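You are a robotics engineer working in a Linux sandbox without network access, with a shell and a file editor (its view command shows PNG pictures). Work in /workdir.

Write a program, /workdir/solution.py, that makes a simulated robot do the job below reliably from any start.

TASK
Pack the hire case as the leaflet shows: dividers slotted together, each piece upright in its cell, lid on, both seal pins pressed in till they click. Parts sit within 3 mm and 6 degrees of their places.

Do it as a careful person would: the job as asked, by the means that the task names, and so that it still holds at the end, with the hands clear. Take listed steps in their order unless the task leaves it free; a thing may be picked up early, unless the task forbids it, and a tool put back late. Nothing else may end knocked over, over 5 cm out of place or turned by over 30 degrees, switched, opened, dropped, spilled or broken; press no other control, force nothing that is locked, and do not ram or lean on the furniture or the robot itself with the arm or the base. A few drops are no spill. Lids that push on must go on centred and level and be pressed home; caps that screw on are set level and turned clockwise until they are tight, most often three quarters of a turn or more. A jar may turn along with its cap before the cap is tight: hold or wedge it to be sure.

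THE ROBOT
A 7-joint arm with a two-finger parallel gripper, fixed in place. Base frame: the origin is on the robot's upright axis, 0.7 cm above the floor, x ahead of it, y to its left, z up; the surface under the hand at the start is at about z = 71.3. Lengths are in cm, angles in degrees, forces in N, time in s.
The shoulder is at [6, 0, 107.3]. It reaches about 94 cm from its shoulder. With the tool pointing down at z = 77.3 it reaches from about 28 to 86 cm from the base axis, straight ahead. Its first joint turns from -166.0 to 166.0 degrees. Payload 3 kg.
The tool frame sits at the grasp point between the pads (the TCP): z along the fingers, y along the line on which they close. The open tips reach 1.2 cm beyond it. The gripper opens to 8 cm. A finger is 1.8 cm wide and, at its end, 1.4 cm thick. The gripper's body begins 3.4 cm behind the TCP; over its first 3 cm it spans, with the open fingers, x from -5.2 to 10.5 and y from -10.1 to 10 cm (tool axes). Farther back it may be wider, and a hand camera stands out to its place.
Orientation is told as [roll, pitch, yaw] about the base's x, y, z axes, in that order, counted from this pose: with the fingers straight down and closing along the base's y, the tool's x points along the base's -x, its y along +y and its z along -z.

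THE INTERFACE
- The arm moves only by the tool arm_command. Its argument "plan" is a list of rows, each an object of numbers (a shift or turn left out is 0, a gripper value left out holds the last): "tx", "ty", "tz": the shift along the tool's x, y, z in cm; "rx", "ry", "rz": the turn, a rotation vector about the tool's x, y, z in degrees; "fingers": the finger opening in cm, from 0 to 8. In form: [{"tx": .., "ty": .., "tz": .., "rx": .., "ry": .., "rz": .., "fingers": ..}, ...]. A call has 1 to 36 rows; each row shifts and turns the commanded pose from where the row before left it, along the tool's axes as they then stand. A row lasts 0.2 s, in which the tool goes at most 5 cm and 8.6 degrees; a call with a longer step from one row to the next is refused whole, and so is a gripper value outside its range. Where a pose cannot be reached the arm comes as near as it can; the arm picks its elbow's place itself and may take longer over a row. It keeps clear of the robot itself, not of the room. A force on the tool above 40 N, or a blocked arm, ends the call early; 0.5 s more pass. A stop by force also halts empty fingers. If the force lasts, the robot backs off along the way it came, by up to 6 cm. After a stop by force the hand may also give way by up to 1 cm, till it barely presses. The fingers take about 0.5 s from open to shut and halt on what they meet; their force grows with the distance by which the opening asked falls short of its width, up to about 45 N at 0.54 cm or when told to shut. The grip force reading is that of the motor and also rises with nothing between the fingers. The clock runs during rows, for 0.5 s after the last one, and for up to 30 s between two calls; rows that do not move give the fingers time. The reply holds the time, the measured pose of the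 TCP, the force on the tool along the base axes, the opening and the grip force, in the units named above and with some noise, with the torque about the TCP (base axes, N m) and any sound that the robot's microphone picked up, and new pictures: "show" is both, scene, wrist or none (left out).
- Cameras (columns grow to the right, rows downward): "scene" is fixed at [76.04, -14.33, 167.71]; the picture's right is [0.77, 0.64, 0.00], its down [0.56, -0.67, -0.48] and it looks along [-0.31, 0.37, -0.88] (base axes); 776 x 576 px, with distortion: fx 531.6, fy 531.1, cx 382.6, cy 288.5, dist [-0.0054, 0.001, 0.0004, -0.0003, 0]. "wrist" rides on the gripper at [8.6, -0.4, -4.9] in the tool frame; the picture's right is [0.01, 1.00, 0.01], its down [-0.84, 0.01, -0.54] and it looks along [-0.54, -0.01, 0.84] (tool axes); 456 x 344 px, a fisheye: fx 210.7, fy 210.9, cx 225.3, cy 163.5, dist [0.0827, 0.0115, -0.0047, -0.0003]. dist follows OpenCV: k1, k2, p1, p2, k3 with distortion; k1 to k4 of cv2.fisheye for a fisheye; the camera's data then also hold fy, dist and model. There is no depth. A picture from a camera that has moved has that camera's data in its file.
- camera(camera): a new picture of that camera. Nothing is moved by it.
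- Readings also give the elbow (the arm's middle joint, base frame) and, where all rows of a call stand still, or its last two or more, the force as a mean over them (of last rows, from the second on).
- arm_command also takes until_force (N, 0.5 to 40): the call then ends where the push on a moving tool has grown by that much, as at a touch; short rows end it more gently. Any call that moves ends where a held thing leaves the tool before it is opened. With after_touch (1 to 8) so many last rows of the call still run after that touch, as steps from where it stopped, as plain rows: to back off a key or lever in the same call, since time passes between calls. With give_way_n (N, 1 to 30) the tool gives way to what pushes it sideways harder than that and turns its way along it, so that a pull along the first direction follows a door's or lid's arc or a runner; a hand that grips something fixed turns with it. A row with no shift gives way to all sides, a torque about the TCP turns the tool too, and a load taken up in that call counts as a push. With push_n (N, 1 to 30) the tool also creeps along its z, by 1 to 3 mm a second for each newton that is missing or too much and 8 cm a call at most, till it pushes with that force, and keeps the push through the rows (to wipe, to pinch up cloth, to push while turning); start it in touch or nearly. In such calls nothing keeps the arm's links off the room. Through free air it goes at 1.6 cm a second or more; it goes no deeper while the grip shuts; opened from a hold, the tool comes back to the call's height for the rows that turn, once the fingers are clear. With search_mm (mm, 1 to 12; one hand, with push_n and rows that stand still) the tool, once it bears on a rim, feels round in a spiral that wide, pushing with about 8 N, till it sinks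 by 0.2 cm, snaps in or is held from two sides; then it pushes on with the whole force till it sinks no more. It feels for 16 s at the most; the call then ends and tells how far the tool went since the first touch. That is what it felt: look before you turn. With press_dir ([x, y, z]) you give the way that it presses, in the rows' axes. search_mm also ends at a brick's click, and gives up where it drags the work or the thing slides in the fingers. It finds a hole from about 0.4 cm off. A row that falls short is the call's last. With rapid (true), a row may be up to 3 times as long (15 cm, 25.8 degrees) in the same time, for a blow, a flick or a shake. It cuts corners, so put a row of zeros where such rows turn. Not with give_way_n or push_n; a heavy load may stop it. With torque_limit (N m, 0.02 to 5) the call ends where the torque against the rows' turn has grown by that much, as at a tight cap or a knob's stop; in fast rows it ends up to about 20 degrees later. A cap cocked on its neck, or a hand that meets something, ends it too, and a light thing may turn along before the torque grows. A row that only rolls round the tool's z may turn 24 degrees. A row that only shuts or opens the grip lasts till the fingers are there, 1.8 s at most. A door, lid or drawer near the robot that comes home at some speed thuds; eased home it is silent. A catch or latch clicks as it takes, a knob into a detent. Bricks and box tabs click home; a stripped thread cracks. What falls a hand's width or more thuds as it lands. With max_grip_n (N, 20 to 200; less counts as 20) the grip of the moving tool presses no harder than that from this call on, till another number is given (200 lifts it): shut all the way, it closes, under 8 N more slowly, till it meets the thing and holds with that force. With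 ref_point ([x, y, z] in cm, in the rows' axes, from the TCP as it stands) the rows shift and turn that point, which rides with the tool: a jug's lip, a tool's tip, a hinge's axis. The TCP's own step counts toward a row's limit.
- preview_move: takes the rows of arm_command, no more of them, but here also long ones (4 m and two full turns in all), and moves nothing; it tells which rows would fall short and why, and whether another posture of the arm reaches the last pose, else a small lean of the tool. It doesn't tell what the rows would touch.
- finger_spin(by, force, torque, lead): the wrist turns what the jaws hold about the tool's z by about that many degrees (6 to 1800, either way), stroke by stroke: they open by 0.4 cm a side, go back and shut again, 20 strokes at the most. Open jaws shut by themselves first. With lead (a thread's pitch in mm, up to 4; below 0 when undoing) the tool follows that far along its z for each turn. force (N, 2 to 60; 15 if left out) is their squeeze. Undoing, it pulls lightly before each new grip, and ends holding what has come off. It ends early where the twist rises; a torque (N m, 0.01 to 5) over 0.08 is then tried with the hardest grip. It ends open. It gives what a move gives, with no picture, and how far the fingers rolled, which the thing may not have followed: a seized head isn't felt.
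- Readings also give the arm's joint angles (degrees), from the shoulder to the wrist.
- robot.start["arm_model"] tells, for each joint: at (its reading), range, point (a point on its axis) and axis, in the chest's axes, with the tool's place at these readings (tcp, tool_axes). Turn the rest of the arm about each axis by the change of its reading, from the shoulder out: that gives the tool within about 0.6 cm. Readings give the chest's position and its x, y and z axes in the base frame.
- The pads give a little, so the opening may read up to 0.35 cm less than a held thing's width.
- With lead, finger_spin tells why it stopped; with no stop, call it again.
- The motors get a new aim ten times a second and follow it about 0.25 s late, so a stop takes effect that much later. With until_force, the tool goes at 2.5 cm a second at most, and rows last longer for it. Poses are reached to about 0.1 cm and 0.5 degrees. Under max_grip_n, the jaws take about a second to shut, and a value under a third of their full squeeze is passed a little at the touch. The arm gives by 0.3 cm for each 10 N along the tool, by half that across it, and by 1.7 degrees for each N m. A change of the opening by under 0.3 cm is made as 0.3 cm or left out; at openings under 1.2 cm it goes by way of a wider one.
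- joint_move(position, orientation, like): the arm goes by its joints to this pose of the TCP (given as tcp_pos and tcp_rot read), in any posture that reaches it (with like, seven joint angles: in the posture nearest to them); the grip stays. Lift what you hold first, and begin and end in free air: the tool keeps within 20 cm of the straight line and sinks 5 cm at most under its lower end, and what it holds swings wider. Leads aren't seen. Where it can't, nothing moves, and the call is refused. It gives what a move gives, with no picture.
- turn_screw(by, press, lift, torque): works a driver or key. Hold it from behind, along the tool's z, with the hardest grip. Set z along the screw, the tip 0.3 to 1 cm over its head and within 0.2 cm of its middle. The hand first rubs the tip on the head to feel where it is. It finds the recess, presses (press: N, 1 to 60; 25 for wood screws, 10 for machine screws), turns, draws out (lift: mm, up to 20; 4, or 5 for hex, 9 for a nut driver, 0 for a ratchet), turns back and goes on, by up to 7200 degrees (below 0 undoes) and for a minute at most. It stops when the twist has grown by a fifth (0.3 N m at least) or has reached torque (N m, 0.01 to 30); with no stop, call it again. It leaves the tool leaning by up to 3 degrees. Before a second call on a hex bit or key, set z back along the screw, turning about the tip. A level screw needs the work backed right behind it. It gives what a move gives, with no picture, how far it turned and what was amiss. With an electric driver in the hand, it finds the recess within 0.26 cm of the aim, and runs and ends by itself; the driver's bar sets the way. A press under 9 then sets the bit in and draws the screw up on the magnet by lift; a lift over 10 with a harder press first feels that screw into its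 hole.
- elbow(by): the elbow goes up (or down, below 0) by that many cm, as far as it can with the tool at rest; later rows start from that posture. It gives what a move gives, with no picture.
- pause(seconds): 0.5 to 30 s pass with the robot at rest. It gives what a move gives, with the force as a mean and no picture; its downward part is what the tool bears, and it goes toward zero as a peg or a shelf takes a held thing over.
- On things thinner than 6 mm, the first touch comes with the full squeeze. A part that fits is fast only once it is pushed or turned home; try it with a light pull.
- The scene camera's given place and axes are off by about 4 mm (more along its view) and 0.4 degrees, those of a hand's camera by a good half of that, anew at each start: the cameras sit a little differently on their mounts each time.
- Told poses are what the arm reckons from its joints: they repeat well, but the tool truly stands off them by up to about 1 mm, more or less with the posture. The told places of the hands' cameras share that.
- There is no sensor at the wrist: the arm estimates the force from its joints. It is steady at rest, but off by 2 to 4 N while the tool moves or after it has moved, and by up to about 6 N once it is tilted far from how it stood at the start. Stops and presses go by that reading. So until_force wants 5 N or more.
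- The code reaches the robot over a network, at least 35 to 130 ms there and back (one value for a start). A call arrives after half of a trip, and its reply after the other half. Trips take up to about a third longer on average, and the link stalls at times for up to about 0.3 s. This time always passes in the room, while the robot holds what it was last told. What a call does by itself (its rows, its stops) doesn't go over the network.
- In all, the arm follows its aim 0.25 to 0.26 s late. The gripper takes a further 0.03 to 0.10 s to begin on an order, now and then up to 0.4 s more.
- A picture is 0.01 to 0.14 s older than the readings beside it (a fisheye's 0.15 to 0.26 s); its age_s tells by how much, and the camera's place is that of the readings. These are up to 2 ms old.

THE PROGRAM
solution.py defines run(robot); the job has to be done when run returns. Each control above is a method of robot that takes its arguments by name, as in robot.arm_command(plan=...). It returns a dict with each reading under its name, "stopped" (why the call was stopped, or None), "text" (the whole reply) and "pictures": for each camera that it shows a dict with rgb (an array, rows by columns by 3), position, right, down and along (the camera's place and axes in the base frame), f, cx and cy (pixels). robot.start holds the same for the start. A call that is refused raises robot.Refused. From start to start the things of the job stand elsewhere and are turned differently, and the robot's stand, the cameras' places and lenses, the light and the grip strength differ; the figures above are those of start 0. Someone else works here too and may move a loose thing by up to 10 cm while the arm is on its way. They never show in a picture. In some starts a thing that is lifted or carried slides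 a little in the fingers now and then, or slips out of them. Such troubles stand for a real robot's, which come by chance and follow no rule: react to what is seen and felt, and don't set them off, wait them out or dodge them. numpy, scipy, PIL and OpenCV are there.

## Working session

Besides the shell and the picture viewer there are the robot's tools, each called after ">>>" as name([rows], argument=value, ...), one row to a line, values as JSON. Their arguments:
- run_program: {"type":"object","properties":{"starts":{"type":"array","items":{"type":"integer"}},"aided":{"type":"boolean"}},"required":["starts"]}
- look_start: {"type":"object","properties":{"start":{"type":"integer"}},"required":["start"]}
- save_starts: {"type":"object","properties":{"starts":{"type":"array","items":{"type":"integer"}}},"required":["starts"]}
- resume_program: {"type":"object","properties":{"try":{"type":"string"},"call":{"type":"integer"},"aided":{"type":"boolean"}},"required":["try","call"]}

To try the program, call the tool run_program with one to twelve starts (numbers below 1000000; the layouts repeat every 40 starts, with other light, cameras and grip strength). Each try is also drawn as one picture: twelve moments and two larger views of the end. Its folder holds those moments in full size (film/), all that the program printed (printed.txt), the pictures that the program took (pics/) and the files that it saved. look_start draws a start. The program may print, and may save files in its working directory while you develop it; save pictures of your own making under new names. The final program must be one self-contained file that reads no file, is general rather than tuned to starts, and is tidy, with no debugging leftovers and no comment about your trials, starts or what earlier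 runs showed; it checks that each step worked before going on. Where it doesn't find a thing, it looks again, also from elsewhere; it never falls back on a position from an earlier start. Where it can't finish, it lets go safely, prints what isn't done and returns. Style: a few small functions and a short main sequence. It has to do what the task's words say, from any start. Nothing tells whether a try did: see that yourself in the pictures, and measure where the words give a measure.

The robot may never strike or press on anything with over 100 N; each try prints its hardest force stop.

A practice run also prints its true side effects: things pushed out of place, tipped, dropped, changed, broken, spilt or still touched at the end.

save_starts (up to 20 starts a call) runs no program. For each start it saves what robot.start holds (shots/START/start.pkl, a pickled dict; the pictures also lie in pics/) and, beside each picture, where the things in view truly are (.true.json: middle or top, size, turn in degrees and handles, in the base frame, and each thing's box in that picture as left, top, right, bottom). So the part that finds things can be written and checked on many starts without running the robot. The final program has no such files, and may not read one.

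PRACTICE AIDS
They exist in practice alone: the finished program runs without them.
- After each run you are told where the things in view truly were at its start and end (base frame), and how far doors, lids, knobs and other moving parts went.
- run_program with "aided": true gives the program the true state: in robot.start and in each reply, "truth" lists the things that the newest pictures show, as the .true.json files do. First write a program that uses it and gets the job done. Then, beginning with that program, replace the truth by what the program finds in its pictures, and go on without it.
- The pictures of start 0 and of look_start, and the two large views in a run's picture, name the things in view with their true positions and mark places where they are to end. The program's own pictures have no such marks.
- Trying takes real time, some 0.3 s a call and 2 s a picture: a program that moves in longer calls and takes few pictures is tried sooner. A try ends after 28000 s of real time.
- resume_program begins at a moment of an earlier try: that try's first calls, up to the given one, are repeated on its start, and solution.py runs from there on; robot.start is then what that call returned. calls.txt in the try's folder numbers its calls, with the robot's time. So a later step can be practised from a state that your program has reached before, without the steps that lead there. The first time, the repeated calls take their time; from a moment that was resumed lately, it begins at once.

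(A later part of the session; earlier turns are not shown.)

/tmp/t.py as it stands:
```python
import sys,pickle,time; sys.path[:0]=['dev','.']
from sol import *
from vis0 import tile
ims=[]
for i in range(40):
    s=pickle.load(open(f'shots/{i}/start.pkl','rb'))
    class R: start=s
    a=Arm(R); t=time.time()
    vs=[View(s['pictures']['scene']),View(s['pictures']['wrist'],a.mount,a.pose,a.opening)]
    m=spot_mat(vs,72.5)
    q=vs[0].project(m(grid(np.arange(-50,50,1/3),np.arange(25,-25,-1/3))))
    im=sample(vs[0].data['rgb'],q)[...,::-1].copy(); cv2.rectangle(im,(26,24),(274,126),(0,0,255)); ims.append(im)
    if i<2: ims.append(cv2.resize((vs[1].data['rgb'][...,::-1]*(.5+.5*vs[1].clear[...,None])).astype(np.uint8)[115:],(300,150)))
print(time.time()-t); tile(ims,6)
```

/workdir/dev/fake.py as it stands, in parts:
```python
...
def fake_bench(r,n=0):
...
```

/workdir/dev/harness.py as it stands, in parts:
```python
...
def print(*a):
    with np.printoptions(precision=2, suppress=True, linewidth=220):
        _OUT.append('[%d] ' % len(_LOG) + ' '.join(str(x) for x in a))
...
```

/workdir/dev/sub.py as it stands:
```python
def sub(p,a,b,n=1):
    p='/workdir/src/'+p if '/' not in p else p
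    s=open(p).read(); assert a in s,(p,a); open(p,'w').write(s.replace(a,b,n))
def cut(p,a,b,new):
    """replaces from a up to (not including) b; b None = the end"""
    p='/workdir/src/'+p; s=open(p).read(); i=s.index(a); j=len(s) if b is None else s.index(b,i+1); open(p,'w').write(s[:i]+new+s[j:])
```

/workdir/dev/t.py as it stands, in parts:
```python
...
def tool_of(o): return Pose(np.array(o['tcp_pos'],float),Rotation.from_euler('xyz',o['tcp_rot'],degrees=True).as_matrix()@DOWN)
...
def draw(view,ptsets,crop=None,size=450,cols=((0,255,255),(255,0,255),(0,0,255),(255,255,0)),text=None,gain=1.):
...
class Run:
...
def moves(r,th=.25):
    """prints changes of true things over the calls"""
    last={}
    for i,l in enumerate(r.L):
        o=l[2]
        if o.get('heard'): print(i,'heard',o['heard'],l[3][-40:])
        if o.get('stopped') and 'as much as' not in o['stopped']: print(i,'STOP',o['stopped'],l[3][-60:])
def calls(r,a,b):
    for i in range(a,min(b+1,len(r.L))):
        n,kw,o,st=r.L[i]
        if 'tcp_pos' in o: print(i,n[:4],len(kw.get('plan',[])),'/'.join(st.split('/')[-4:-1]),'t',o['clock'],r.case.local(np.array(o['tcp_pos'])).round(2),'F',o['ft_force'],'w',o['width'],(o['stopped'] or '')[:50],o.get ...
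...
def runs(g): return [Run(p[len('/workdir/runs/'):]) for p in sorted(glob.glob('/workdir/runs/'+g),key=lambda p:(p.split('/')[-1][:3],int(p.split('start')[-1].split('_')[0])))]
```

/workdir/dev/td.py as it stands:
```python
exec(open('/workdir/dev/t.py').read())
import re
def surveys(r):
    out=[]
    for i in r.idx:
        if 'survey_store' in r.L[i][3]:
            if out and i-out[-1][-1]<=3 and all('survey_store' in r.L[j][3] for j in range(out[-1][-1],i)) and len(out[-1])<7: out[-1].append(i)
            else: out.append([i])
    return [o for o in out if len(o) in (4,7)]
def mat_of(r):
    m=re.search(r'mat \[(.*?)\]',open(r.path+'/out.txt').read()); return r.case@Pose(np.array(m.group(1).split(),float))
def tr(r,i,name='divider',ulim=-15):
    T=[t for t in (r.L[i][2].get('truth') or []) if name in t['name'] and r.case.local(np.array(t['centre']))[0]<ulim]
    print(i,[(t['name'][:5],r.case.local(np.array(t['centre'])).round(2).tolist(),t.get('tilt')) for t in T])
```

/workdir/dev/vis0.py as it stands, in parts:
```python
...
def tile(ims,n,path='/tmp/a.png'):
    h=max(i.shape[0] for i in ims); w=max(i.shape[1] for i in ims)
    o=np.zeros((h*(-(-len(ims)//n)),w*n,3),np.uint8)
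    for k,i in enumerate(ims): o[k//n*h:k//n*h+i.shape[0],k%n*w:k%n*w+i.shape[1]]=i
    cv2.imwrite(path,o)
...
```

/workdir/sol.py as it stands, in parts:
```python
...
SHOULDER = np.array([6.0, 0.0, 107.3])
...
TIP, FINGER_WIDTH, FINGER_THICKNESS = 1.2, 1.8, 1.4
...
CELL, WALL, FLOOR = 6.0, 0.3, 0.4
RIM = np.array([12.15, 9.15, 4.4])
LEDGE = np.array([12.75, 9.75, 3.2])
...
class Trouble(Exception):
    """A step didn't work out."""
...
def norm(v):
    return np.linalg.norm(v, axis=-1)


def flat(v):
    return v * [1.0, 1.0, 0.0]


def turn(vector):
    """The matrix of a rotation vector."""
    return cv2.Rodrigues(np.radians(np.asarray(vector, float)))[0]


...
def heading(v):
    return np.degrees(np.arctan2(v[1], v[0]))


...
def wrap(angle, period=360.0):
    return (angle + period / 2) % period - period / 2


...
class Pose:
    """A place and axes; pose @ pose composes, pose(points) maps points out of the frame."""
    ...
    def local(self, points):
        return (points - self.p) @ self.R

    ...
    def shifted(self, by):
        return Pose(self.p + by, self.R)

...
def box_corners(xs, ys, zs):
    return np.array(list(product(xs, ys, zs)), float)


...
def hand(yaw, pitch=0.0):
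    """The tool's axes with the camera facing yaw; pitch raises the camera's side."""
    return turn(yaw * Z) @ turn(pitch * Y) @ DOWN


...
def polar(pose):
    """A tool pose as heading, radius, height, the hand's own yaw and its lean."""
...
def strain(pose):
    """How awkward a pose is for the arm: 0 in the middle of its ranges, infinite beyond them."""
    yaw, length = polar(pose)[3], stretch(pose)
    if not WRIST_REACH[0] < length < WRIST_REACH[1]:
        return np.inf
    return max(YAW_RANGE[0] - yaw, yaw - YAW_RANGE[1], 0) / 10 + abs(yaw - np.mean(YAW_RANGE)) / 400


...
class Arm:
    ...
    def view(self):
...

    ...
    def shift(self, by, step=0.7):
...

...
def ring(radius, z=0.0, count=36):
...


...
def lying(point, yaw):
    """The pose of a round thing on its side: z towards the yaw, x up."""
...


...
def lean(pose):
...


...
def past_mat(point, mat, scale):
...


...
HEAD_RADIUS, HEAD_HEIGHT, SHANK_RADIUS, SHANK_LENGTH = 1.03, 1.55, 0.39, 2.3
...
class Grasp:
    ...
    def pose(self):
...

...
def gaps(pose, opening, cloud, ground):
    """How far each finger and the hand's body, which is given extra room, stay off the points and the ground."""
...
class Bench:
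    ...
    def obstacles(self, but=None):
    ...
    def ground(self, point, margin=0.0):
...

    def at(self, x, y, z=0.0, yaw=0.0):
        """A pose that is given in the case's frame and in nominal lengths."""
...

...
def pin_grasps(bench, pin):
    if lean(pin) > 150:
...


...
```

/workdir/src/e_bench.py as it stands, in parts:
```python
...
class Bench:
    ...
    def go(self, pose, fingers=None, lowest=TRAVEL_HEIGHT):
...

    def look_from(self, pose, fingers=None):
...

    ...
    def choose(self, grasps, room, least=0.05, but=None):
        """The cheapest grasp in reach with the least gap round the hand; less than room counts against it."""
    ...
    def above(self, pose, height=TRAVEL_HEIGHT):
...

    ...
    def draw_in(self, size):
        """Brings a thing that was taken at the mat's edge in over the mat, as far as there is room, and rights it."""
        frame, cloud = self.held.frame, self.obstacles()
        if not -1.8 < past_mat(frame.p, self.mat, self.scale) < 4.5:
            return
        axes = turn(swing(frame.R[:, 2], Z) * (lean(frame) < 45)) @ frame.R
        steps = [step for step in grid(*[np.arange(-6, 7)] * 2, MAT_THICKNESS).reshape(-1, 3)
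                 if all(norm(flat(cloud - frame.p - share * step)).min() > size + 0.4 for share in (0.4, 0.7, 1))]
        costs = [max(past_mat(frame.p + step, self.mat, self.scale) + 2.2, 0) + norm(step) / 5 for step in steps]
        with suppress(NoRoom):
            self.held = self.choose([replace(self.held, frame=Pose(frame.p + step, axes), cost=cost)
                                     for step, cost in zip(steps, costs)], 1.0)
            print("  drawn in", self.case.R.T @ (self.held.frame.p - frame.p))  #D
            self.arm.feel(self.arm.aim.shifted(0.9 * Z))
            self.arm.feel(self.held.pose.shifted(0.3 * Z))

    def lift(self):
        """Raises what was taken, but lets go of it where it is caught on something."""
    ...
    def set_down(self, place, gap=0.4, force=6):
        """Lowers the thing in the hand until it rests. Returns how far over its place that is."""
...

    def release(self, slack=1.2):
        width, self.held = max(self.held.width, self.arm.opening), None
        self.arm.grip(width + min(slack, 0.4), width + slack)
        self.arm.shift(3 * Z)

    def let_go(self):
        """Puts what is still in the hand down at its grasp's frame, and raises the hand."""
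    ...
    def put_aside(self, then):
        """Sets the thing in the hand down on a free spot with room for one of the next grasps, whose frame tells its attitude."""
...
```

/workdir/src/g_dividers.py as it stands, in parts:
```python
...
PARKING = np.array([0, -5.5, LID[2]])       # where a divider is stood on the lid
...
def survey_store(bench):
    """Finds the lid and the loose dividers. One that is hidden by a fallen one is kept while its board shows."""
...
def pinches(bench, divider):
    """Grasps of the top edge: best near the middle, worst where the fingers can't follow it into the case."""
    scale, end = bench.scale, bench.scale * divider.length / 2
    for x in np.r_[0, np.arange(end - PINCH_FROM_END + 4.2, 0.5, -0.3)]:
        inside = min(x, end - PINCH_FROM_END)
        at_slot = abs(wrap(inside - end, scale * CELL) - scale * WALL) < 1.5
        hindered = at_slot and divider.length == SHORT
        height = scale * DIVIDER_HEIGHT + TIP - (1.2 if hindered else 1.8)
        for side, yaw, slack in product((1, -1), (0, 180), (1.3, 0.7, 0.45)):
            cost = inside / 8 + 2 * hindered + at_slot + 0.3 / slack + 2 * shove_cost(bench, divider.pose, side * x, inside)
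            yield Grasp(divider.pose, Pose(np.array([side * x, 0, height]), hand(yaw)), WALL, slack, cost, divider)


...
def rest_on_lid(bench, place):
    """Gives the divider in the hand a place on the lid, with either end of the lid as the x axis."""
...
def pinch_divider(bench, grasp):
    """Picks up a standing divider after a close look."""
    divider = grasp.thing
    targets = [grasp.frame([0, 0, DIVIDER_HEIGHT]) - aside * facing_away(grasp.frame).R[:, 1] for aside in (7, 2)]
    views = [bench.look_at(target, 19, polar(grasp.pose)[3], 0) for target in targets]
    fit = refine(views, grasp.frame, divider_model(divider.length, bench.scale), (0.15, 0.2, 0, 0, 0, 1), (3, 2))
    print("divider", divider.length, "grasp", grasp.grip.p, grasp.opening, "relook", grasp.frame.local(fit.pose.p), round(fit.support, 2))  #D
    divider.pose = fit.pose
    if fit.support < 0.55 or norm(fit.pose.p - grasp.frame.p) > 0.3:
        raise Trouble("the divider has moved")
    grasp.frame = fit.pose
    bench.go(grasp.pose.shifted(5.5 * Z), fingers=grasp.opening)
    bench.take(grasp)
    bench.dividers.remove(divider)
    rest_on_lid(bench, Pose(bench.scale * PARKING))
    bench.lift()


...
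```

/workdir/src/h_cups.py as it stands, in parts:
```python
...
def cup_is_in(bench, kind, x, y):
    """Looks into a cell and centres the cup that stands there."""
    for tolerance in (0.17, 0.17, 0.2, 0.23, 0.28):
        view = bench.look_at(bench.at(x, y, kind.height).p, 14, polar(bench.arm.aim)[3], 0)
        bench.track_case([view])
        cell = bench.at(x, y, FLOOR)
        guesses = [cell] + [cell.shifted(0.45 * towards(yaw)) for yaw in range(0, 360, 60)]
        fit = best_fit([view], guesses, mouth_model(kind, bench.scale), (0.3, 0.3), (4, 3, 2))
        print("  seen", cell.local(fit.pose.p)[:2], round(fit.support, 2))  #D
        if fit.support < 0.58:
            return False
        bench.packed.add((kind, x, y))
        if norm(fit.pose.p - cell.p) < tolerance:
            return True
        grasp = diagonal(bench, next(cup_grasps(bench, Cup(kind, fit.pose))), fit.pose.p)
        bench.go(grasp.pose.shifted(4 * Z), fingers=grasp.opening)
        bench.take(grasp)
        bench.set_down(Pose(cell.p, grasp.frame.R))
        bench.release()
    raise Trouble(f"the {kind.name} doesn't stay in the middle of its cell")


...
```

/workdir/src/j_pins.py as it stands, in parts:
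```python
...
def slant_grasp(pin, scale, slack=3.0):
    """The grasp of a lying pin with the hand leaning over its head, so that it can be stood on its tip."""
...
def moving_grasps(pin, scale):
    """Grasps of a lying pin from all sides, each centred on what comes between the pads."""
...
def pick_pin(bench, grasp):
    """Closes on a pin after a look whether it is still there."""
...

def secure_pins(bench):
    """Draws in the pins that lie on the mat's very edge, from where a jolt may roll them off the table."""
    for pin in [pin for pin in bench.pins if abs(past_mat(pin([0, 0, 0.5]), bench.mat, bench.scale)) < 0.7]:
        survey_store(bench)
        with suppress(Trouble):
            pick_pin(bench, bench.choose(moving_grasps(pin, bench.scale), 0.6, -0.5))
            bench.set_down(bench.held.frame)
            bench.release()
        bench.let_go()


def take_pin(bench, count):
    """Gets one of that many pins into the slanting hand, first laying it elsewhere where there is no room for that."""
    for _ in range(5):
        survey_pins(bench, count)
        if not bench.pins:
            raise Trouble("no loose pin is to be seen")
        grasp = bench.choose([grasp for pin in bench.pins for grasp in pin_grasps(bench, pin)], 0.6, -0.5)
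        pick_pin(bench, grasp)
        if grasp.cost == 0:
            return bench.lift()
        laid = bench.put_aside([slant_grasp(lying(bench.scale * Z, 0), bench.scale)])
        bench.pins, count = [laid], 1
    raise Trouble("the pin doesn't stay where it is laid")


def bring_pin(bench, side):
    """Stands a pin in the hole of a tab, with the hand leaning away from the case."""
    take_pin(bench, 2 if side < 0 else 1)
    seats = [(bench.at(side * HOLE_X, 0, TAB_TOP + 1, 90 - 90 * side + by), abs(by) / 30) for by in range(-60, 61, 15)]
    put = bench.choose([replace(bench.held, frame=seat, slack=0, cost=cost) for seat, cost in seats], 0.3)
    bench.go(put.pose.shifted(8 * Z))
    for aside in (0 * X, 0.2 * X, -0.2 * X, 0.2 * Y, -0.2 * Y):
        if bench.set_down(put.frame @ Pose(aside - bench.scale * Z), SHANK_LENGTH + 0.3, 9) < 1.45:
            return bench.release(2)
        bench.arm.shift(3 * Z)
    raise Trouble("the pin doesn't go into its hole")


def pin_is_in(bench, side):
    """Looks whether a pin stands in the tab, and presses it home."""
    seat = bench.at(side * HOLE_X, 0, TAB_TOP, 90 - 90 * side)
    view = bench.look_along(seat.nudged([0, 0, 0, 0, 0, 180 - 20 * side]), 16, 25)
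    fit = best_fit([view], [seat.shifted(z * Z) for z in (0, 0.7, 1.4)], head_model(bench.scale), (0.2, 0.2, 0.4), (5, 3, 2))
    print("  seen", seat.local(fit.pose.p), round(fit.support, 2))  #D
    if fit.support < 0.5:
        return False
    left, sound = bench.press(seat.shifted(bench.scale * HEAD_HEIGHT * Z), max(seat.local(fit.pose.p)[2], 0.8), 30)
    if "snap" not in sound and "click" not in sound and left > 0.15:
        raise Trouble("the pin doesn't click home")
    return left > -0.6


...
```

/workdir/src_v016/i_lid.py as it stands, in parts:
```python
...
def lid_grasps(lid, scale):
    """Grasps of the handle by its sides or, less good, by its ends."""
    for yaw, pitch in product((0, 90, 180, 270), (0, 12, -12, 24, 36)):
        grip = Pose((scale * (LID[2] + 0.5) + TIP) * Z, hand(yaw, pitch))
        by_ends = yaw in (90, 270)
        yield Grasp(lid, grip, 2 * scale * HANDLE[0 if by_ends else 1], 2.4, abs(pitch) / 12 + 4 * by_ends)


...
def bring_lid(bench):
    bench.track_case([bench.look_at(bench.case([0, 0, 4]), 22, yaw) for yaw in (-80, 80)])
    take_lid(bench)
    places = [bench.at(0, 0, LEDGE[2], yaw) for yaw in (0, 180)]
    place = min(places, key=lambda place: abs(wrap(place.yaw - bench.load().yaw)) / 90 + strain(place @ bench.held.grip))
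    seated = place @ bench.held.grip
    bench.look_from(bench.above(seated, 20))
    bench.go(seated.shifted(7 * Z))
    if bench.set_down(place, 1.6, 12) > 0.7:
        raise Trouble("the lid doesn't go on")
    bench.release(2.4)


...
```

```bash
cd /workdir && head -16 runs/032_start49/out.txt | cut -c1-170; grep -m3 "\] pin" runs/032_start77/out.txt; cat > /tmp/a.py <<'E'
exec(open('/workdir/dev/td.py').read())
r=Run('032_start49'); moves(r); calls(r,464,469)
ims=[draw(r.view(0,'scene'),[],r.case(box_corners((-15,15),(-28,-12),(0,1))),400,text=0)]
for i in r.idx[1:3]: ims.append(draw(r.view(i),[],r.case(box_corners((-15,15),(-28,-12),(0,1))),400,text=i))
ims.append(draw(r.view(494),[r.case(r.scale*(ring(.5,3.8,12)-[14.65,0,0]))],r.case(box_corners((-17,-12),(-2,2),(3,4))),400,text=494))
ims.append(draw(r.view(457),[],r.case(box_corners((25,32),(-18,-12),(0,1))),400,text=457))
r=Run('032_start77'); ims.append(draw(r.view(486),[],None,400,text=486))
ims[-1]=cv2.resize(ims[-1],(400,400))
tile(ims,3)
E
python3 /tmp/a.py; grep -m1 leaflet runs/032_start77/out.txt
```

```text
[9] case [55.9  46.09 71.98] 0.9885251783780493 0.832810867293626 [ 0.28 -0.11 -0.09 -0.17  0.19 -0.28] leaflet [-4.09 23.71 -0.58]
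[22]   examined shot glass [ 26.94 -23.29] 9 0.37 [(8, -92, 0.45), (89, -154, 0.23), (172, 88, 0.26)]
[25]   examined shot glass [ 1.74 14.08] 11 0.35 [(12, 85, 0.46), (91, 44, 0.19), (168, -95, 0.22)]
[25] cups [('vo', 18.9, 5.5, 0, 0.76), ('vo', 25.8, -6.2, 0, 0.73), ('vo', 36.0, -17.4, 0, 0.64), ('vo', 18.5, -22.6, 10, 0.63), ('sa', 10.0, -15.2, 0, 0.72), ('sa', 21.7
[28] pin [-10.32 -19.08   1.13] 26 88 0.95
[30] pin [  0.56 -20.56   0.89] -167 91 0.76
[37] store [-28.24   2.58  -0.09] [(23.4, -30.0, -11.5, 0.0), (23.4, -30.0, -9.0, 0.0), (17.4, -31.6, -13.4, 0.0), (17.4, -30.0, -16.7, 0.0), (17.4, -31.3, -20.0, 0.0)] 5
[39]   grasp [ 0.48 -0.22 -0.24] [39. 48. 73.  8. -0.  0.] 3.9 1.6 4.0 relook [ 0.    0.15 -0.02] 0.95
[43]   drawn in [-1.41  0.1   0.6 ]
[48]   down [-0.62 -0.02  0.03] [ 0.21  0.1  -0.03] 3.8
[54] floor -0.18109842030399648 [1.5, 0.3, 0.2]
[55] case [55.89 46.09 71.8 ] 0.983845931467875 0.8474870017331022 [ 0.25 -0.19  0.21 -0.22  0.19 -0.14] mat [-2.84 -4.36  0.  ] leaflet [-4.81 23.44 -0.42]
[62] store [-28.28   2.53  -0.1 ] [(23.4, -30.0, -9.1, 0.0), (23.4, -30.0, -11.7, 0.0), (17.4, -31.6, -13.6, 0.0), (17.4, -30.0, -16.8, 0.0), (17.4, -31.3, -20.2, 0.0)] 5
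[65] divider 23.4 grasp [-4.16  0.    3.19] 0.75 relook [0.05 0.03 0.  ] 0.96
[80]   down [ 0.02  0.   -0.03] [ 0.    0.1  -0.14] 0.28
[84]   seen [-0.07 -0.01 -0.09] [ 0.   -0.06 -0.07] 0.93
[22] pin [-13.08 -16.83   0.96] 117 90 0.99
[25] pin [ 28.62 -23.79   0.36] 12 90 0.33
[27] pin [28.96 -3.26  0.96] 84 90 0.44
410 heard thud lid/take_lid/take/close_on/grip/_command
541 heard snap in_is_in/press/sink/feel/follow/_command
464 arm_ 4 bring_pin/go/follow t 1179.3 [-14.98   0.06  13.94] F [0.3, 0.2, -2.8] w 1.92   
465 arm_ 9 lower/feel/follow t 1181.7 [-14.91   0.03   9.65] F [0.8, -1.4, -1.4] w 1.92   
466 arm_ 7 lower/feel/follow t 1183.7 [-15.01   0.04   7.7 ] F [1.6, -2.8, -1.5] w 1.92   
467 arm_ 23 sink/feel/follow t 1186.8 [-15.08   0.03   6.33] F [2.0, -1.3, -0.1] w 1.92 stopped in row 13: the force on the tool changed b  
468 arm_ 5 bring_pin/shift/follow t 1188.5 [-15.03   0.02   9.29] F [2.8, -1.5, -2.2] w 1.92   
469 arm_ 1 lower/feel/follow t 1189.3 [-15.14   0.14   9.38] F [2.7, -1.9, -2.7] w 1.92   
[9] case [53.12 39.5  72.1 ] 0.9587971424828289 0.9557894736842105 [-0.   -0.13 -0.4  -0.27  0.37 -0.45] leaflet [-0.24 26.22 -0.7 ]
```

View /tmp/a.png

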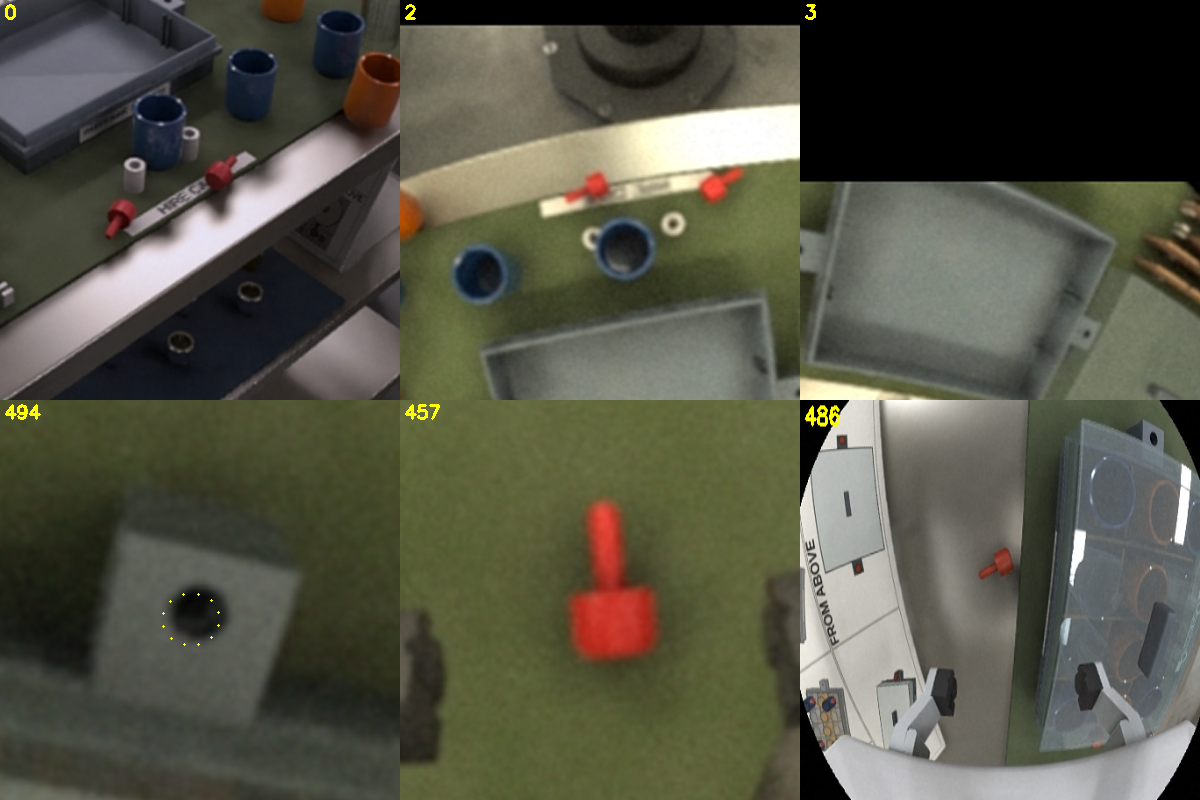

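```bash
cd /workdir && cat dev/fake.py; cat > /tmp/a.py <<'E'
exec(open('/workdir/dev/td.py').read()); exec(open('/workdir/dev/fake.py').read())
r=Run('032_start77'); print([(i,l[0]) for i,l in enumerate(r.L[484:490],484)])
b=fake_bench(r); b.lid=b.at(0,0,LEDGE[2]); print('leaflet',b.case.local(b.leaflet.p),b.case.R.T@b.leaflet.R)
pin=lying(b.case([2.44,14.7,.43]),b.case.yaw-63); b.pins=[pin]; cloud=b.obstacles()
print(norm(flat(pin.p-SHOULDER)))
R=[]
for g in pin_grasps(b,pin):
    tips = g.pose([[0, side * (g.opening + FINGER_THICKNESS) / 2, TIP] for side in (1, -1)])
    free = gaps(g.pose, g.opening, cloud, max(b.ground(tip, 1.0)[2] for tip in tips))
    R.append((min(free[0]+.5,free[1]+.5,free[2]),free.round(2),round(strain(g.pose),1),polar(g.pose).round()))
R.sort(key=lambda x:-x[0])
for x in R[:6]: print(x)
for x in [x for x in R if x[2]<9][:6]: print(x)
E
python3 /tmp/a.py
```

```text
exec(open('/workdir/dev/td.py').read())
class _R: pass
def fake_bench(r,n=0):
    rb=_R(); rb.start=r.L[0][2]; b=Bench(rb); b.scale=r.scale; b.case=r.case; txt=open(r.path+'/out.txt').read()
    b.mat=mat_of(r)
    if os.path.exists(r.path+'/cal2.pkl'):
        a=pickle.load(open(r.path+'/cal2.pkl','rb')); b.mat=Pose(*a[:2]); b.leaflet=Pose(*a[2:])
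    m=re.search(r'store \[(.*?)\]',txt); b.lid=r.case@Pose(np.array(m.group(1).split(),float))
    C=eval(re.findall(r'\] cups (.*)',txt)[n])
    b.cups=[Cup([k for k in KINDS if k.name[:2]==c[0]][0],Pose(b.ground(r.case([c[1],c[2],0])))) for c in C]
    b.arm.can_follow=lambda p:True; b.lift=b.let_go=lambda:None
    return b
[(484, 'arm_command'), (485, 'arm_command'), (486, 'arm_command'), (487, 'arm_command'), (488, 'arm_command'), (489, 'arm_command')]
leaflet [-1.726 26.193 -0.528] [[ 0.985 -0.091  0.145]
 [ 0.172  0.522 -0.835]
 [ 0.     0.848  0.53 ]]
76.34631767415742
(np.float64(1.299999999999999), array([0.8 , 0.8 , 1.58]), inf, array([39., 76., 73., 18., -7., 23.]))
(np.float64(1.299999999999999), array([0.8 , 0.8 , 2.05]), inf, array([39., 76., 73., 18., -9., 27.]))
(np.float64(1.299999999999999), array([0.8 , 0.8 , 2.28]), inf, array([ 39.,  76.,  73.,  18., -10.,  30.]))
(np.float64(1.299999999999999), array([0.8 , 0.8 , 2.12]), inf, array([ 39.,  76.,  73.,  18., -11.,  34.]))
(np.float64(1.2999999999999976), array([0.8, 0.8, 1.7]), inf, array([39., 76., 73.,  3., -1., 24.]))
(np.float64(1.2999999999999976), array([0.8, 0.8, 2.2]), inf, array([39., 76., 73.,  3., -1., 28.]))
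(np.float64(0.05141320189699011), array([0.8 , 0.8 , 0.05]), np.float64(0.3), array([ 39.,  76.,  73., 183.,  -0.,   8.]))
(np.float64(0.05141320189699011), array([0.4 , 0.4 , 0.05]), np.float64(0.3), array([ 39.,  76.,  73., 183.,  -0.,   8.]))
(np.float64(-0.13218881347429984), array([ 0.8 ,  0.8 , -0.13]), np.float64(0.1), array([39., 76., 73.,  3., -0.,  8.]))
(np.float64(-0.13218881347429984), array([ 0.4 ,  0.4 , -0.13]), np.float64(0.1), array([39., 76., 73.,  3., -0.,  8.]))
(np.float64(-0.16171688102330678), array([ 0.8 ,  0.8 , -0.16]), np.float64(1.7), array([ 39.,  76.,  73., 198.,  -2.,   8.]))
(np.float64(-0.16171688102330678), array([ 0.4 ,  0.4 , -0.16]), np.float64(1.7), array([ 39.,  76.,  73., 198.,  -2.,   8.]))
```

```bash
cd /workdir && g(){ echo "== $1"; grep -B$3 -A$4 -m1 "$2" runs/032_start$1/out.txt | grep -v "cups \[\|\] pin" | cut -c1-190; }; g 48 "fingers missed" 2 6; g 48 "lid doesn" 9 9; g 67 "into its cell" 4 8;  g 51 "no room" 3 14; g 63 "track \[ 0.56" 4 3; g 45 "hand's way" 2 3; g 62 "out of reach" 2 3
```

```text
== 48
[350]   seen [-0.   -0.07] 1.0
[352] sauce pot [ 41.5  -21.14  -0.6 ] 0 grasp [61. 51.  0. -0.] 2.6 relook [-0.09  0.01] 0.8
[355] TROUBLE the fingers missed
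[359]   seen [-0.48 -0.51] 0.3
[373] sauce pot [ 42.2  -12.66  -0.6 ] 0 grasp [67. 47.  0. -0.] 2.6 relook [-0.13  0.01] 0.83
[377]   drawn in [-6.4   0.07  0.6 ]
== 48
[422]   drawn in [ 1.23 -1.58  0.6 ]
[429]   down [-0.   -0.06  0.91] [-0.22 -0.04  0.19] 4.02
[432]   track [ 0.07 -0.08  0.  ] -0.08 0.59
[432]   seen [-0.16 -0.21] 0.83
[440]   down [ 0.03  0.06 -0.01] [ 0.1  -0.   -0.01] 4.05
[443]   track [-0.18  0.05  0.  ] 0.14 0.57
[443]   seen [ 0.03 -0.01] 1.0
[447] lid [-29.05   3.14  -0.15] 1 1.0 0.88
[462]   down [-0.06 -0.04  1.1 ] [0.1  0.04 0.32] 1.3
[462] TROUBLE the lid doesn't go on
[466]   down [-0.04  0.02 -0.02] [ 0.18 -0.2   0.12] 1.3
[471]   lid on [-0.03 -0.05 -0.54] [-1.17 -0.36  0.05] 0.41
[475] lid [-29.     3.05  -0.17] 1 1.0 0.86
[490]   down [ 0.02 -0.06 -0.09] [-0.1  -0.14  0.04] 1.3
[494]   lid on [-0.02 -0.02 -0.06] [-0.17 -0.09  0.35] 0.88
[501]   grasp [ 0.49 -0.   -0.36] [45. 48. 75. 24.  0. -0.] 3.7 1.6 3.5 relook [-0.    0.03  0.1 ] 1.0
[506]   aside [ 31.88 -14.69   0.96] [20. 60. 75. 32.  1.  0.]
== 67
[378]   seen [0.05 0.05] 1.0
[380] sauce pot [27.89 13.53 -0.26] 11 grasp [75. 39. -6. 10.] 2.6 relook [-0.03  0.03] 0.79
[384]   drawn in [ 0.36 -3.59  0.6 ]
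[390]   down [0.07 0.07 3.96] [ 0.33  0.04 -0.2 ] 4.34
[390] TROUBLE the sauce pot doesn't go into its cell
[394]   down [0.03 0.07 0.56] [0.07 0.19 0.1 ] 4.28
[398]   seen [ 0.14 -0.63] 0.27
[408]   examined sauce pot [26.58 16.55] 90 0.55 [(0, 39, 0.12), (90, 93, 0.78)]
[410]   ends [26.8  14.    1.32] 89 93 0.8
[417] sauce pot [26.8  14.    1.32] 89 grasp [77. 30.  1. -1.] 2.6 relook [0.02 0.05] 0.97
== 51
[134]   seen [ 0.07  0.09 -0.06] [-0.    0.12  0.24] 1.0
[141] store [-31.08   3.59  -0.16] [(17.4, -31.3, -14.7, 0.0), (17.4, -31.3, -17.4, 0.0)] 2
[144] divider 17.4 grasp [-6.39  0.    3.36] 1.6 relook [-0.   -0.02  0.  ] 1.0
[148] TROUBLE the hand has no room
[153]   seen [-0.02 -0.03  1.02] [ 0.02 -1.64 -0.43] 0.18
[163]   examined shot glass [37.7   8.62] 0 0.4 [(0, 44, 0.54), (91, 120, 0.29), (180, -46, 0.37)]
[175] store [-31.08   3.58  -0.19] [(17.4, -31.3, -14.7, 0.0), (17.4, -31.3, -17.3, 0.0)] 2
[178] divider 17.4 grasp [-6.69  0.    3.36] 1.6 relook [-0.    0.03  0.  ] 1.0
[182] TROUBLE the hand has no room
[187]   seen [-0.02 -0.03  1.04] [ 0.02 -2.31 -0.52] 0.17
[197]   examined shot glass [42.72 -5.35] 11 0.4 [(11, -1, 0.62), (89, 77, 0.23), (169, 179, 0.24)]
[209] store [-31.07   3.58  -0.16] [(17.4, -31.3, -14.6, 0.0), (17.4, -31.3, -17.3, 0.0)] 2
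== 63
[237]   seen [ 0.11 -0.09] 0.86
[239] votive glass [35.88 13.54 -0.48] 11 grasp [ 88. 172. -12. -34.] 2.6 relook [-0.2 -0.1] 0.66
[243]   drawn in [-0.57 -3.56  0.6 ]
[252]   down [ 0.13  0.01 -0.19] [0.43 0.01 0.15] 4.21
[255]   track [ 0.56 -0.3   0.  ] -1.25 0.8
[255]   seen [-0.23 -0.04] 0.95
[263]   down [-0.   -0.06  0.01] [-0.1   0.    0.09] 4.11
[266]   seen [ 0.01 -0.08] 0.91
== 45
[548]   grasp [0.6 0.  1.1] [25. 52. 74. -7.  6. 50.] 2.1 3.0 0 relook [ 0.    0.06 -0.03] 0.95
[550] TROUBLE something is in the hand's way
[552]   seen [-0.13 -0.    1.64] 0.04
== 62
[510]   grasp [0.6 0.  1.1] [  5.  61.  74. 158. -19. -46.] 2.0 3.0 0 relook [0.   0.01 0.04] 1.0
[511] TROUBLE a pose is out of reach
[513]   seen [0.18 0.26 0.68] 0.11
[518]   grasp [0.5 0.  0.6] [  5.  61.  74. 158.   0.  -0.] 2.0 1.6 2.0 relook [ 0.   -0.01  0.08] 1.0
```

```bash
cd /workdir && cat > /tmp/a.py <<'E'
exec(open('/workdir/dev/td.py').read())
def held(r,i):
    o=r.L[i][2]; T=tool_of(o); c=[t for t in o.get('truth') or [] if 'divider' not in t['name']]
    t=min(c,key=lambda t:norm(t['centre']-T.p)); return T,t
A=[]
for r in runs('03[02]_*'):
    for i,l in enumerate(r.L):
        if 'bring_cup/go' in l[3] and 'tcp_pos' in l[2] and 'set_down' in r.L[i+1][3]:
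            T,t=held(r,i); d=t['centre']-T.p; F=Pose(T.p,turn(heading(-T.R[:,0])*Z)); e=F.local(np.array(t['centre']))
            j=max(k for k in range(i) if 'close_on' in r.L[k][3]); t0=held(r,j-1)[1]
            A.append((r.path[14:],i,e.round(2),t['tilt'],t0['tilt'],round(180-lean(T)),t['name'][:2],l[2]['width']))
print(len(A))
for a in A:
    if norm(a[2][:2])>.35 or a[3]>3: print(a)
r=Run('032_start67'); calls(r,379,389)
for i in range(379,390):
    if 'tcp_pos' in r.L[i][2]: T,t=held(r,i); print(i,T.local(np.array(t['centre'])).round(2),t['tilt'],r.case.local(np.array(t['centre'])).round(2))
E
python3 /tmp/a.py
```

```text
249
('030_start0', 453, array([ 3.99, -4.01, -9.76]), 0, 0, 15, 'vo', 4.32)
('030_start1', 370, array([ 4.01,  3.92, -9.71]), 0, 0, 0, 'sh', 4.03)
('030_start2', 383, array([ 4.32,  4.31, -9.62]), 0, 0, 0, 'sh', 4.16)
('030_start4', 339, array([-4.09, -4.34, -9.71]), 0, 0, 0, 'sh', 4.39)
('030_start7', 328, array([ 4.31,  4.27, -9.52]), 0, 0, 0, 'sh', 4.4)
('030_start8', 302, array([ 0.18, -0.05, -2.47]), 180, 180, 0, 'vo', 4.0)
('030_start9', 380, array([-4.22, -4.31, -9.54]), 0, 0, 0, 'sh', 4.17)
('030_start21', 340, array([-4.12, -4.32, -9.53]), 0, 0, 0, 'sh', 4.42)
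('030_start23', 236, array([-0.39, -0.05, -2.54]), 1, 9, 44, 'vo', 4.21)
('030_start23', 359, array([-4.14, -4.17, -9.69]), 0, 0, 0, 'sh', 4.08)
('030_start24', 467, array([-0.41, -0.29, -3.61]), 7, 11, 1, 'sa', 4.29)
('030_start24', 562, array([ 4.38,  4.39, -9.54]), 0, 0, 0, 'sh', 4.63)
('032_start43', 351, array([-4.47, -4.45, -9.49]), 0, 12, 0, 'sh', 4.42)
('032_start45', 355, array([ 3.99,  4.38, -9.63]), 0, 0, 0, 'sh', 4.23)
('032_start46', 377, array([-4.34, -4.45, -9.55]), 0, 0, 0, 'sh', 4.34)
('032_start48', 426, array([ 4.15, -4.15, -9.89]), 0, 0, 15, 'sh', 4.02)
('032_start49', 377, array([-4.32, -4.26, -9.54]), 0, 0, 1, 'sh', 4.12)
('032_start51', 423, array([ 4.35,  4.37, -9.44]), 0, 13, 0, 'sh', 4.64)
('032_start53', 396, array([-4.24, -4.16, -9.75]), 0, 0, 0, 'sh', 4.29)
('032_start62', 383, array([-4.32, -4.07, -9.67]), 0, 0, 0, 'sh', 4.12)
('032_start63', 248, array([-0.47, -0.06, -2.35]), 2, 9, 44, 'vo', 4.21)
('032_start63', 394, array([-4.14, -4.13, -9.67]), 0, 0, 0, 'sh', 4.11)
('032_start67', 371, array([ 4.01, -4.01, -9.77]), 0, 11, 0, 'vo', 4.4)
('032_start67', 388, array([ 0.75,  0.09, -3.18]), 15, 11, 0, 'sa', 4.34)
('032_start77', 351, array([-4.13,  3.94, -9.69]), 0, 0, 0, 'vo', 4.03)
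379 arm_ 18 pick_cup/look_from/follow t 893.7 [27.97 14.38 12.98] F [1.8, 0.1, 0.2] w 7.1   P
380 arm_ 13 lower/feel/follow t 896.9 [27.89 14.31  6.96] F [1.2, 0.5, 0.9] w 7.1   
381 arm_ 7 lower/feel/follow t 898.8 [27.91 14.33  4.99] F [1.2, -0.1, 1.3] w 7.1   
382 arm_ 12 take/close_on/grip t 902.0 [27.92 14.33  4.99] F [1.3, -0.2, 1.4] w 4.37   
384 arm_ 2 draw_in/feel/follow t 903.2 [27.93 14.37  5.91] F [1.4, 0.2, -0.3] w 4.37   
385 arm_ 10 draw_in/feel/follow t 905.7 [28.34  9.84  6.27] F [1.9, 1.5, 4.0] w 4.34   
386 arm_ 7 lift/feel/follow t 907.8 [28.32  9.72  8.96] F [0.3, 0.5, -1.2] w 4.34   
388 arm_ 9 bring_cup/go/follow t 910.4 [ 8.86 -6.09 13.  ] F [0.6, 0.2, -0.9] w 4.34   
389 arm_ 10 lower/feel/follow t 912.8 [ 8.81 -6.04  9.71] F [0.0, -1.4, 1.7] w 4.34 stopped in row 9: the force on the tool changed by  
379 [-1.6  -0.16 10.45] 11 [27.87 13.84  2.42]
380 [-0.46 -0.06  4.54] 11 [27.87 13.84  2.42]
381 [-0.05  0.03  2.62] 11 [27.87 13.84  2.42]
382 [-0.02  0.05  2.52] 11 [27.87 13.84  2.52]
384 [0.01 0.06 2.55] 11 [27.87 13.84  3.42]
385 [-0.78  0.03  3.15] 14 [28.19 10.61  3.12]
386 [-0.86  0.05  3.14] 15 [28.12 10.55  5.82]
388 [-0.75  0.08  3.18] 15 [ 8.27 -5.62  9.82]
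389 [-0.87  0.06  3.19] 17 [ 8.14 -5.47  6.52]
```

```bash
cd /workdir && cat > dev/acc.py <<'E'
exec(open('/workdir/dev/td.py').read())
def acc(T,s):
    D=[t for t in T if 'divider' in t['name']]; c=np.mean([t['centre'] for t in D],0)
    yaw=np.mean([wrap(t['yaw']-D[0]['yaw'],90) for t in D])+D[0]['yaw']; F=Pose(c,turn(yaw*Z))
    E=[norm([wrap(p[0]-3*s,6*s),wrap(p[1],6*s)]) for t in T if t not in D for p in [F.local(np.array(t['centre']))]]
    return len(T),'max %.2f'%max(E),'tilt',max(t['tilt'] for t in T),'dz %.1f'%np.ptp([t['centre'][2] for t in D])
for r in runs(sys.argv[1]):
    T=[l[2]['truth'] for l in r.L if len(l[2].get('truth') or [])>=16]
    txt=open(r.path+'/out.txt').read()
    print(r.path[14:],acc(T[-1],r.scale) if T else '','snaps',sum('snap' in str(l[2].get('heard')) for l in r.L),'thuds',sum('thud' in str(l[2].get('heard')) for l in r.L),'sealed' in txt, sorted({(round(float(a)),round(float(b))) for a,b,c in re.findall(r'\] pin \[ *(\S+) +(\S+).* (\S+)\n',txt[:txt.find('floor')]) if float(c)>.58}))
E
python3 dev/acc.py '032_*'; cat > /tmp/a.py <<'E'
import re,glob
P={}
for p in sorted(glob.glob('/workdir/runs/0*/out.txt')):
    k=int(p.split('start')[1].split('/')[0].split('_')[0])%40; t=open(p).read()
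    t=t[:t.find('aside')] if 'aside' in t else t
    q=[]
    for a,b,c in re.findall(r'\] pin \[ *(\S+) +(\S+).* (\S+)\n',t):
        try:
            if float(c)>.58 and all(abs(float(a)-x)+abs(float(b)-y)>2 for x,y in q): q.append((round(float(a)),round(float(b))))
        except ValueError: pass
    if len(q)>=len(P.get(k,[])): P[k]=q[:2]
print({k:v for k,v in sorted(P.items()) if v})
E
python3 /tmp/a.py; cat src/f_case.py
```

```text
032_start43 (16, 'max 0.18', 'tilt', 0, 'dz 0.0') snaps 2 thuds 0 True [(-1, -20), (15, -19)]
032_start45 (16, 'max 0.19', 'tilt', 0, 'dz 0.0') snaps 2 thuds 1 True [(-10, -13), (7, -13)]
032_start46 (16, 'max 0.21', 'tilt', 0, 'dz 0.0') snaps 2 thuds 0 True [(-17, -25)]
032_start48 (16, 'max 0.19', 'tilt', 2, 'dz 0.0') snaps 2 thuds 0 True [(-9, -22), (6, -20)]
032_start49 (16, 'max 0.24', 'tilt', 0, 'dz 0.0') snaps 1 thuds 1 False [(-10, -19), (1, -21)]
032_start51 (16, 'max 0.19', 'tilt', 1, 'dz 0.0') snaps 2 thuds 0 True [(4, -26), (20, -9)]
032_start53 (16, 'max 0.19', 'tilt', 0, 'dz 0.0') snaps 2 thuds 0 True [(-17, -17), (23, -20)]
032_start54 (16, 'max 3.02', 'tilt', 42, 'dz 0.4') snaps 0 thuds 0 False [(-6, -22), (18, -15)]
032_start62 (16, 'max 0.23', 'tilt', 0, 'dz 0.0') snaps 2 thuds 0 True [(-15, -19), (16, -14)]
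032_start63 (16, 'max 0.23', 'tilt', 0, 'dz 0.1') snaps 2 thuds 0 True [(-8, -23), (-2, -13)]
032_start67 (16, 'max 0.24', 'tilt', 0, 'dz 0.0') snaps 2 thuds 0 True [(-15, -16), (-4, -18)]
032_start77 (16, 'max 0.18', 'tilt', 0, 'dz 0.0') snaps 1 thuds 0 False [(-13, -17), (3, 14)]
{0: [(7, -14), (12, -18)], 1: [(14, -20), (-29, -22)], 2: [(1, -19), (-20, -23)], 3: [(-1, -20), (15, -19)], 4: [(11, -24), (5, 19)], 5: [(7, -13), (-10, -13)], 6: [(-17, -25), (-10, -16)], 7: [(-14, -13), (-19, -24)], 8: [(6, -20), (-9, -22)], 9: [(-10, -19), (1, -21)], 10: [(-7, -21), (30, -6)], 11: [(4, -26), (20, -9)], 12: [(8, -23), (30, -6)], 13: [(-17, -17), (23, -20)], 14: [(-6, -22), (18, -15)], 16: [(-10, -14), (12, -14)], 17: [(-5, -21), (20, 4)], 19: [(23, -22), (30, -6)], 21: [(-1, -20), (-11, -18)], 22: [(-15, -19), (16, -14)], 23: [(-8, -23), (-2, -13)], 24: [(-7, -13), (20, -14)], 25: [(18, -7), (2, 12)], 27: [(-15, -16), (-4, -18)], 30: [(11, -19), (-30, -23)], 37: [(-13, -17), (3, 14)]}


# ---------------------------------------------------------------- step 1: the case

MOUNT_DOUBT = (0.2, 0.2, 0.3, 0.3, 0.3, 0.3)


def locate_mat(bench):
    """Finds the mat in the scene camera's picture or, failing that, in views from the hand."""
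    arm = bench.arm
    scene = View(arm.robot.camera(camera="scene")["pictures"]["scene"])
    views = [scene]
    for azimuth in (60, 20, -20, -60):
        bench.mat = spot_mat(views, ROUGH_WORK_HEIGHT)
        if bench.mat:
            return scene
        high = from_polar([azimuth, 50, ROUGH_WORK_HEIGHT + 40, 0, 0, 0])
        arm.follow(arm.route(high, high.p[2]) + [high] * 2, show="wrist")
        views.append(arm.view())
    raise Trouble("the mat isn't to be seen")


def measure_case(bench):
    """Measures the case from all sides, which also tells how the hand's camera sits. Returns those views."""
    model, scene = case_model(1), locate_mat(bench)
    views = [bench.look_at(bench.mat.p, 40, slant=12)]
    bench.mat = spot_mat([scene, *views], ROUGH_WORK_HEIGHT) or bench.mat
    case = refine(views, spot_case(views, bench.mat), model, (1, 1, 1, 0, 0, 3), (6, 4, 2)).pose
    behind = [scene, *views] + [bench.look_at(bench.mat([12 * side, 26, 8]), 40, 25 * side, 40) for side in (1, -1)]
    bench.leaflet = find_leaflet(behind, bench.mat)
    for distance, yaw, slant in ((27, -90, 5), (24, 0, 20), (27, 90, 5), (24, 170, 20)):
        views.append(bench.look_at(case([0, 0, 4]), distance, yaw, slant))
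    fit = refine(views, case, model, (1, 1, 2, 0, 0, 3, 0.04, *MOUNT_DOUBT), (8, 5, 3, 2))
    print("case", fit.pose.p, fit.growth, fit.support, bench.arm.mount, "leaflet", fit.pose.local(bench.leaflet.p))  #D
    if fit.support < 0.5:
        bench.arm.mount[:] = 0
        raise Trouble("the case isn't to be seen")
    bench.case, bench.scale = fit.pose, fit.growth
    bench.mat = fit_mat(views, bench.mat.shifted((fit.pose.p - bench.mat.p) * Z), bench.scale)
    bench.leaflet = find_leaflet(behind, bench.mat)
    return views + [bench.look_at(fit.pose([13 * side, 0, 4]), 15, -90 * side) for side in (-1, 1)]


def feel_floor(bench):
    """Touches the case's floor. Returns how much higher it is than it looked."""
    arm = bench.arm
    bench.go(Pose(bench.case([0, 0, 8]), hand(outward(bench.case.p))), fingers=0)
    if arm.sink(5.5, step=0.5) or not arm.sink(2.5, step=0.12):
        raise Trouble("the case's floor isn't where it seemed to be")
    rise = arm.pose.p[2] - TIP - FLOOR - bench.case.p[2]
    print("floor", rise, arm.reply["ft_force"])  #D
    arm.shift(7 * Z, 1.5)
    return rise


def study_table(bench):
    """Finds everything on the table, and sets the measures right by a touch once nothing can roll off."""
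    views = measure_case(bench)
    survey_table(bench)
    secure_pins(bench)
    rise = feel_floor(bench) * Z
    fit = refine(views, bench.case.shifted(rise), case_model(bench.scale), (0.3, 0.3, 0, 0, 0, 1, 0.01, *MOUNT_DOUBT), (3, 2, 2))
    bench.case, bench.mat, bench.scale = fit.pose, bench.mat.shifted(rise), bench.scale * fit.growth
    print("case", bench.case.p, bench.scale, fit.support, bench.arm.mount, "mat", bench.case.local(bench.mat.p), "leaflet", bench.case.local(bench.leaflet.p))  #D
    _pk.dump((bench.case.p, bench.case.R, bench.scale, bench.arm.mount), open("cal.pkl", "wb")); _pk.dump((bench.mat.p, bench.mat.R, bench.leaflet.p, bench.leaflet.R), open("cal2.pkl", "wb"))  #D
```

```bash
cd /workdir && cat > /tmp/e.py <<'E'
exec(open('dev/sub.py').read())
f='src/g_dividers.py'
sub(f,'Pose(np.array([side * x, 0, height]), hand(yaw)), WALL','Pose(np.array([side * x, 0, height]), hand(yaw, 3)), WALL')
sub(f,'''    rest_on_lid(bench, Pose(bench.scale * PARKING))
    bench.lift()''','''    with suppress(NoRoom):
        rest_on_lid(bench, Pose(bench.scale * PARKING))
    bench.lift()''')
f='src/e_bench.py'
sub(f,'self.arm.aim.shifted(0.9 * Z))','self.arm.aim.shifted(1.4 * Z))')
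sub(f,'self.held.pose.shifted(0.3 * Z))','self.held.pose.shifted(0.8 * Z))')
sub(f,'''    def release(self, slack=1.2):''','''    def seat(self, place, gap, tolerance):
        """Lowers the thing in the hand into a close fit, trying a little to each side. Returns whether it went in."""
        for aside in (0 * X, 0.2 * X, -0.2 * X, 0.2 * Y, -0.2 * Y):
            if self.set_down(place @ Pose(aside), gap, 12) < tolerance:
                return True
            self.arm.shift(1.5 * Z)
        return False

    def release(self, slack=1.2):''')
f='src/i_lid.py'
sub(f,'(0, 12, -12, 24, 36)','(3, 12, -12, 24, 36)')
sub(f,'''    seated = place @ bench.held.grip
    bench.look_from(bench.above(seated, 20))
    bench.go(seated.shifted(7 * Z))
    if bench.set_down(place, 1.6, 12) > 0.7:''','''    bench.go((place @ bench.held.grip).shifted(7 * Z), lowest=20)
    if not bench.seat(place, 1.6, 0.7):''')
f='src/j_pins.py'
cut(f,'def secure_pins','def take_pin','''def secure_pins(bench):
    """Moves the pins that a jolt may roll off the mat's edge, and those that the packed case would shut off."""
    level = lying(bench.scale * Z, 0)
    for pin in list(bench.pins):
        if abs(past_mat(pin([0, 0, 0.5]), bench.mat, bench.scale)) < 0.7 or bench.case.local(pin.p)[1] > RIM[1]:
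            survey_store(bench)
            with suppress(Trouble):
                pick_pin(bench, bench.choose(moving_grasps(pin, bench.scale), 0.6, -0.5))
                bench.pins.append(bench.put_aside([slant_grasp(level, bench.scale), replace(bench.held, frame=level)]))
            bench.let_go()


''')
cut(f,'    for aside in (0 * X, 0.2 * X','def pin_is_in','''    if not bench.seat(put.frame.shifted(-bench.scale * Z), SHANK_LENGTH + 0.3, 1.45):
        raise Trouble("the pin doesn't go into its hole")
    bench.release(2)


''')
sub('src/h_cups.py','(0.17, 0.17, 0.2, 0.23, 0.28)','(0.14, 0.16, 0.19, 0.23, 0.28)')
E
python3 /tmp/e.py; dev/mk.sh dev/harness.py; sed -n '/^def secure_pins/,/^def pin_is_in/p' src/j_pins.py; python3 -c "import sol"
```

```text
def secure_pins(bench):
    """Draws in the pins that lie on the mat's very edge, from where a jolt may roll them off the table."""
    for pin in [pin for pin in bench.pins if abs(past_mat(pin([0, 0, 0.5]), bench.mat, bench.scale)) < 0.7]:
        survey_store(bench)
        with suppress(Trouble):
            pick_pin(bench, bench.choose(moving_grasps(pin, bench.scale), 0.6, -0.5))
            bench.set_down(bench.held.frame)
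            bench.release()
        bench.let_go()


def take_pin(bench, count):
    """Gets one of that many pins into the slanting hand, first laying it elsewhere where there is no room for that."""
    for _ in range(5):
        survey_pins(bench, count)
        if not bench.pins:
            raise Trouble("no loose pin is to be seen")
        grasp = bench.choose([grasp for pin in bench.pins for grasp in pin_grasps(bench, pin)], 0.6, -0.5)
        pick_pin(bench, grasp)
        if grasp.cost == 0:
            return bench.lift()
        laid = bench.put_aside([slant_grasp(lying(bench.scale * Z, 0), bench.scale)])
        bench.pins, count = [laid], 1
    raise Trouble("the pin doesn't stay where it is laid")


def bring_pin(bench, side):
    """Stands a pin in the hole of a tab, with the hand leaning away from the case."""
    take_pin(bench, 2 if side < 0 else 1)
    seats = [(bench.at(side * HOLE_X, 0, TAB_TOP + 1, 90 - 90 * side + by), abs(by) / 30) for by in range(-60, 61, 15)]
    put = bench.choose([replace(bench.held, frame=seat, slack=0, cost=cost) for seat, cost in seats], 0.3)
    bench.go(put.pose.shifted(8 * Z))
    for aside in (0 * X, 0.2 * X, -0.2 * X, 0.2 * Y, -0.2 * Y):
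        if bench.set_down(put.frame @ Pose(aside - bench.scale * Z), SHANK_LENGTH + 0.3, 9) < 1.45:
            return bench.release(2)
        bench.arm.shift(3 * Z)
    raise Trouble("the pin doesn't go into its hole")


def pin_is_in(bench, side):Traceback (most recent call last):
  File "/tmp/e.py", line 28, in <module>
    cut(f,'def secure_pins','def take_pin','''def secure_pins(bench):
    ~~~^^^^^^^^^^^^^^^^^^^^^^^^^^^^^^^^^^^^^^^^^^^^^^^^^^^^^^^^^^^^^^
        """Moves the pins that a jolt may roll off the mat's edge, and those that the packed case would shut off."""
        ^^^^^^^^^^^^^^^^^^^^^^^^^^^^^^^^^^^^^^^^^^^^^^^^^^^^^^^^^^^^^^^^^^^^^^^^^^^^^^^^^^^^^^^^^^^^^^^^^^^^^^^^^^^^
    ...<9 lines>...
    
    
    ''')
    ^^^^
  File "<string>", line 6, in cut
FileNotFoundError: [Errno 2] No such file or directory: '/workdir/src/src/j_pins.py'
```

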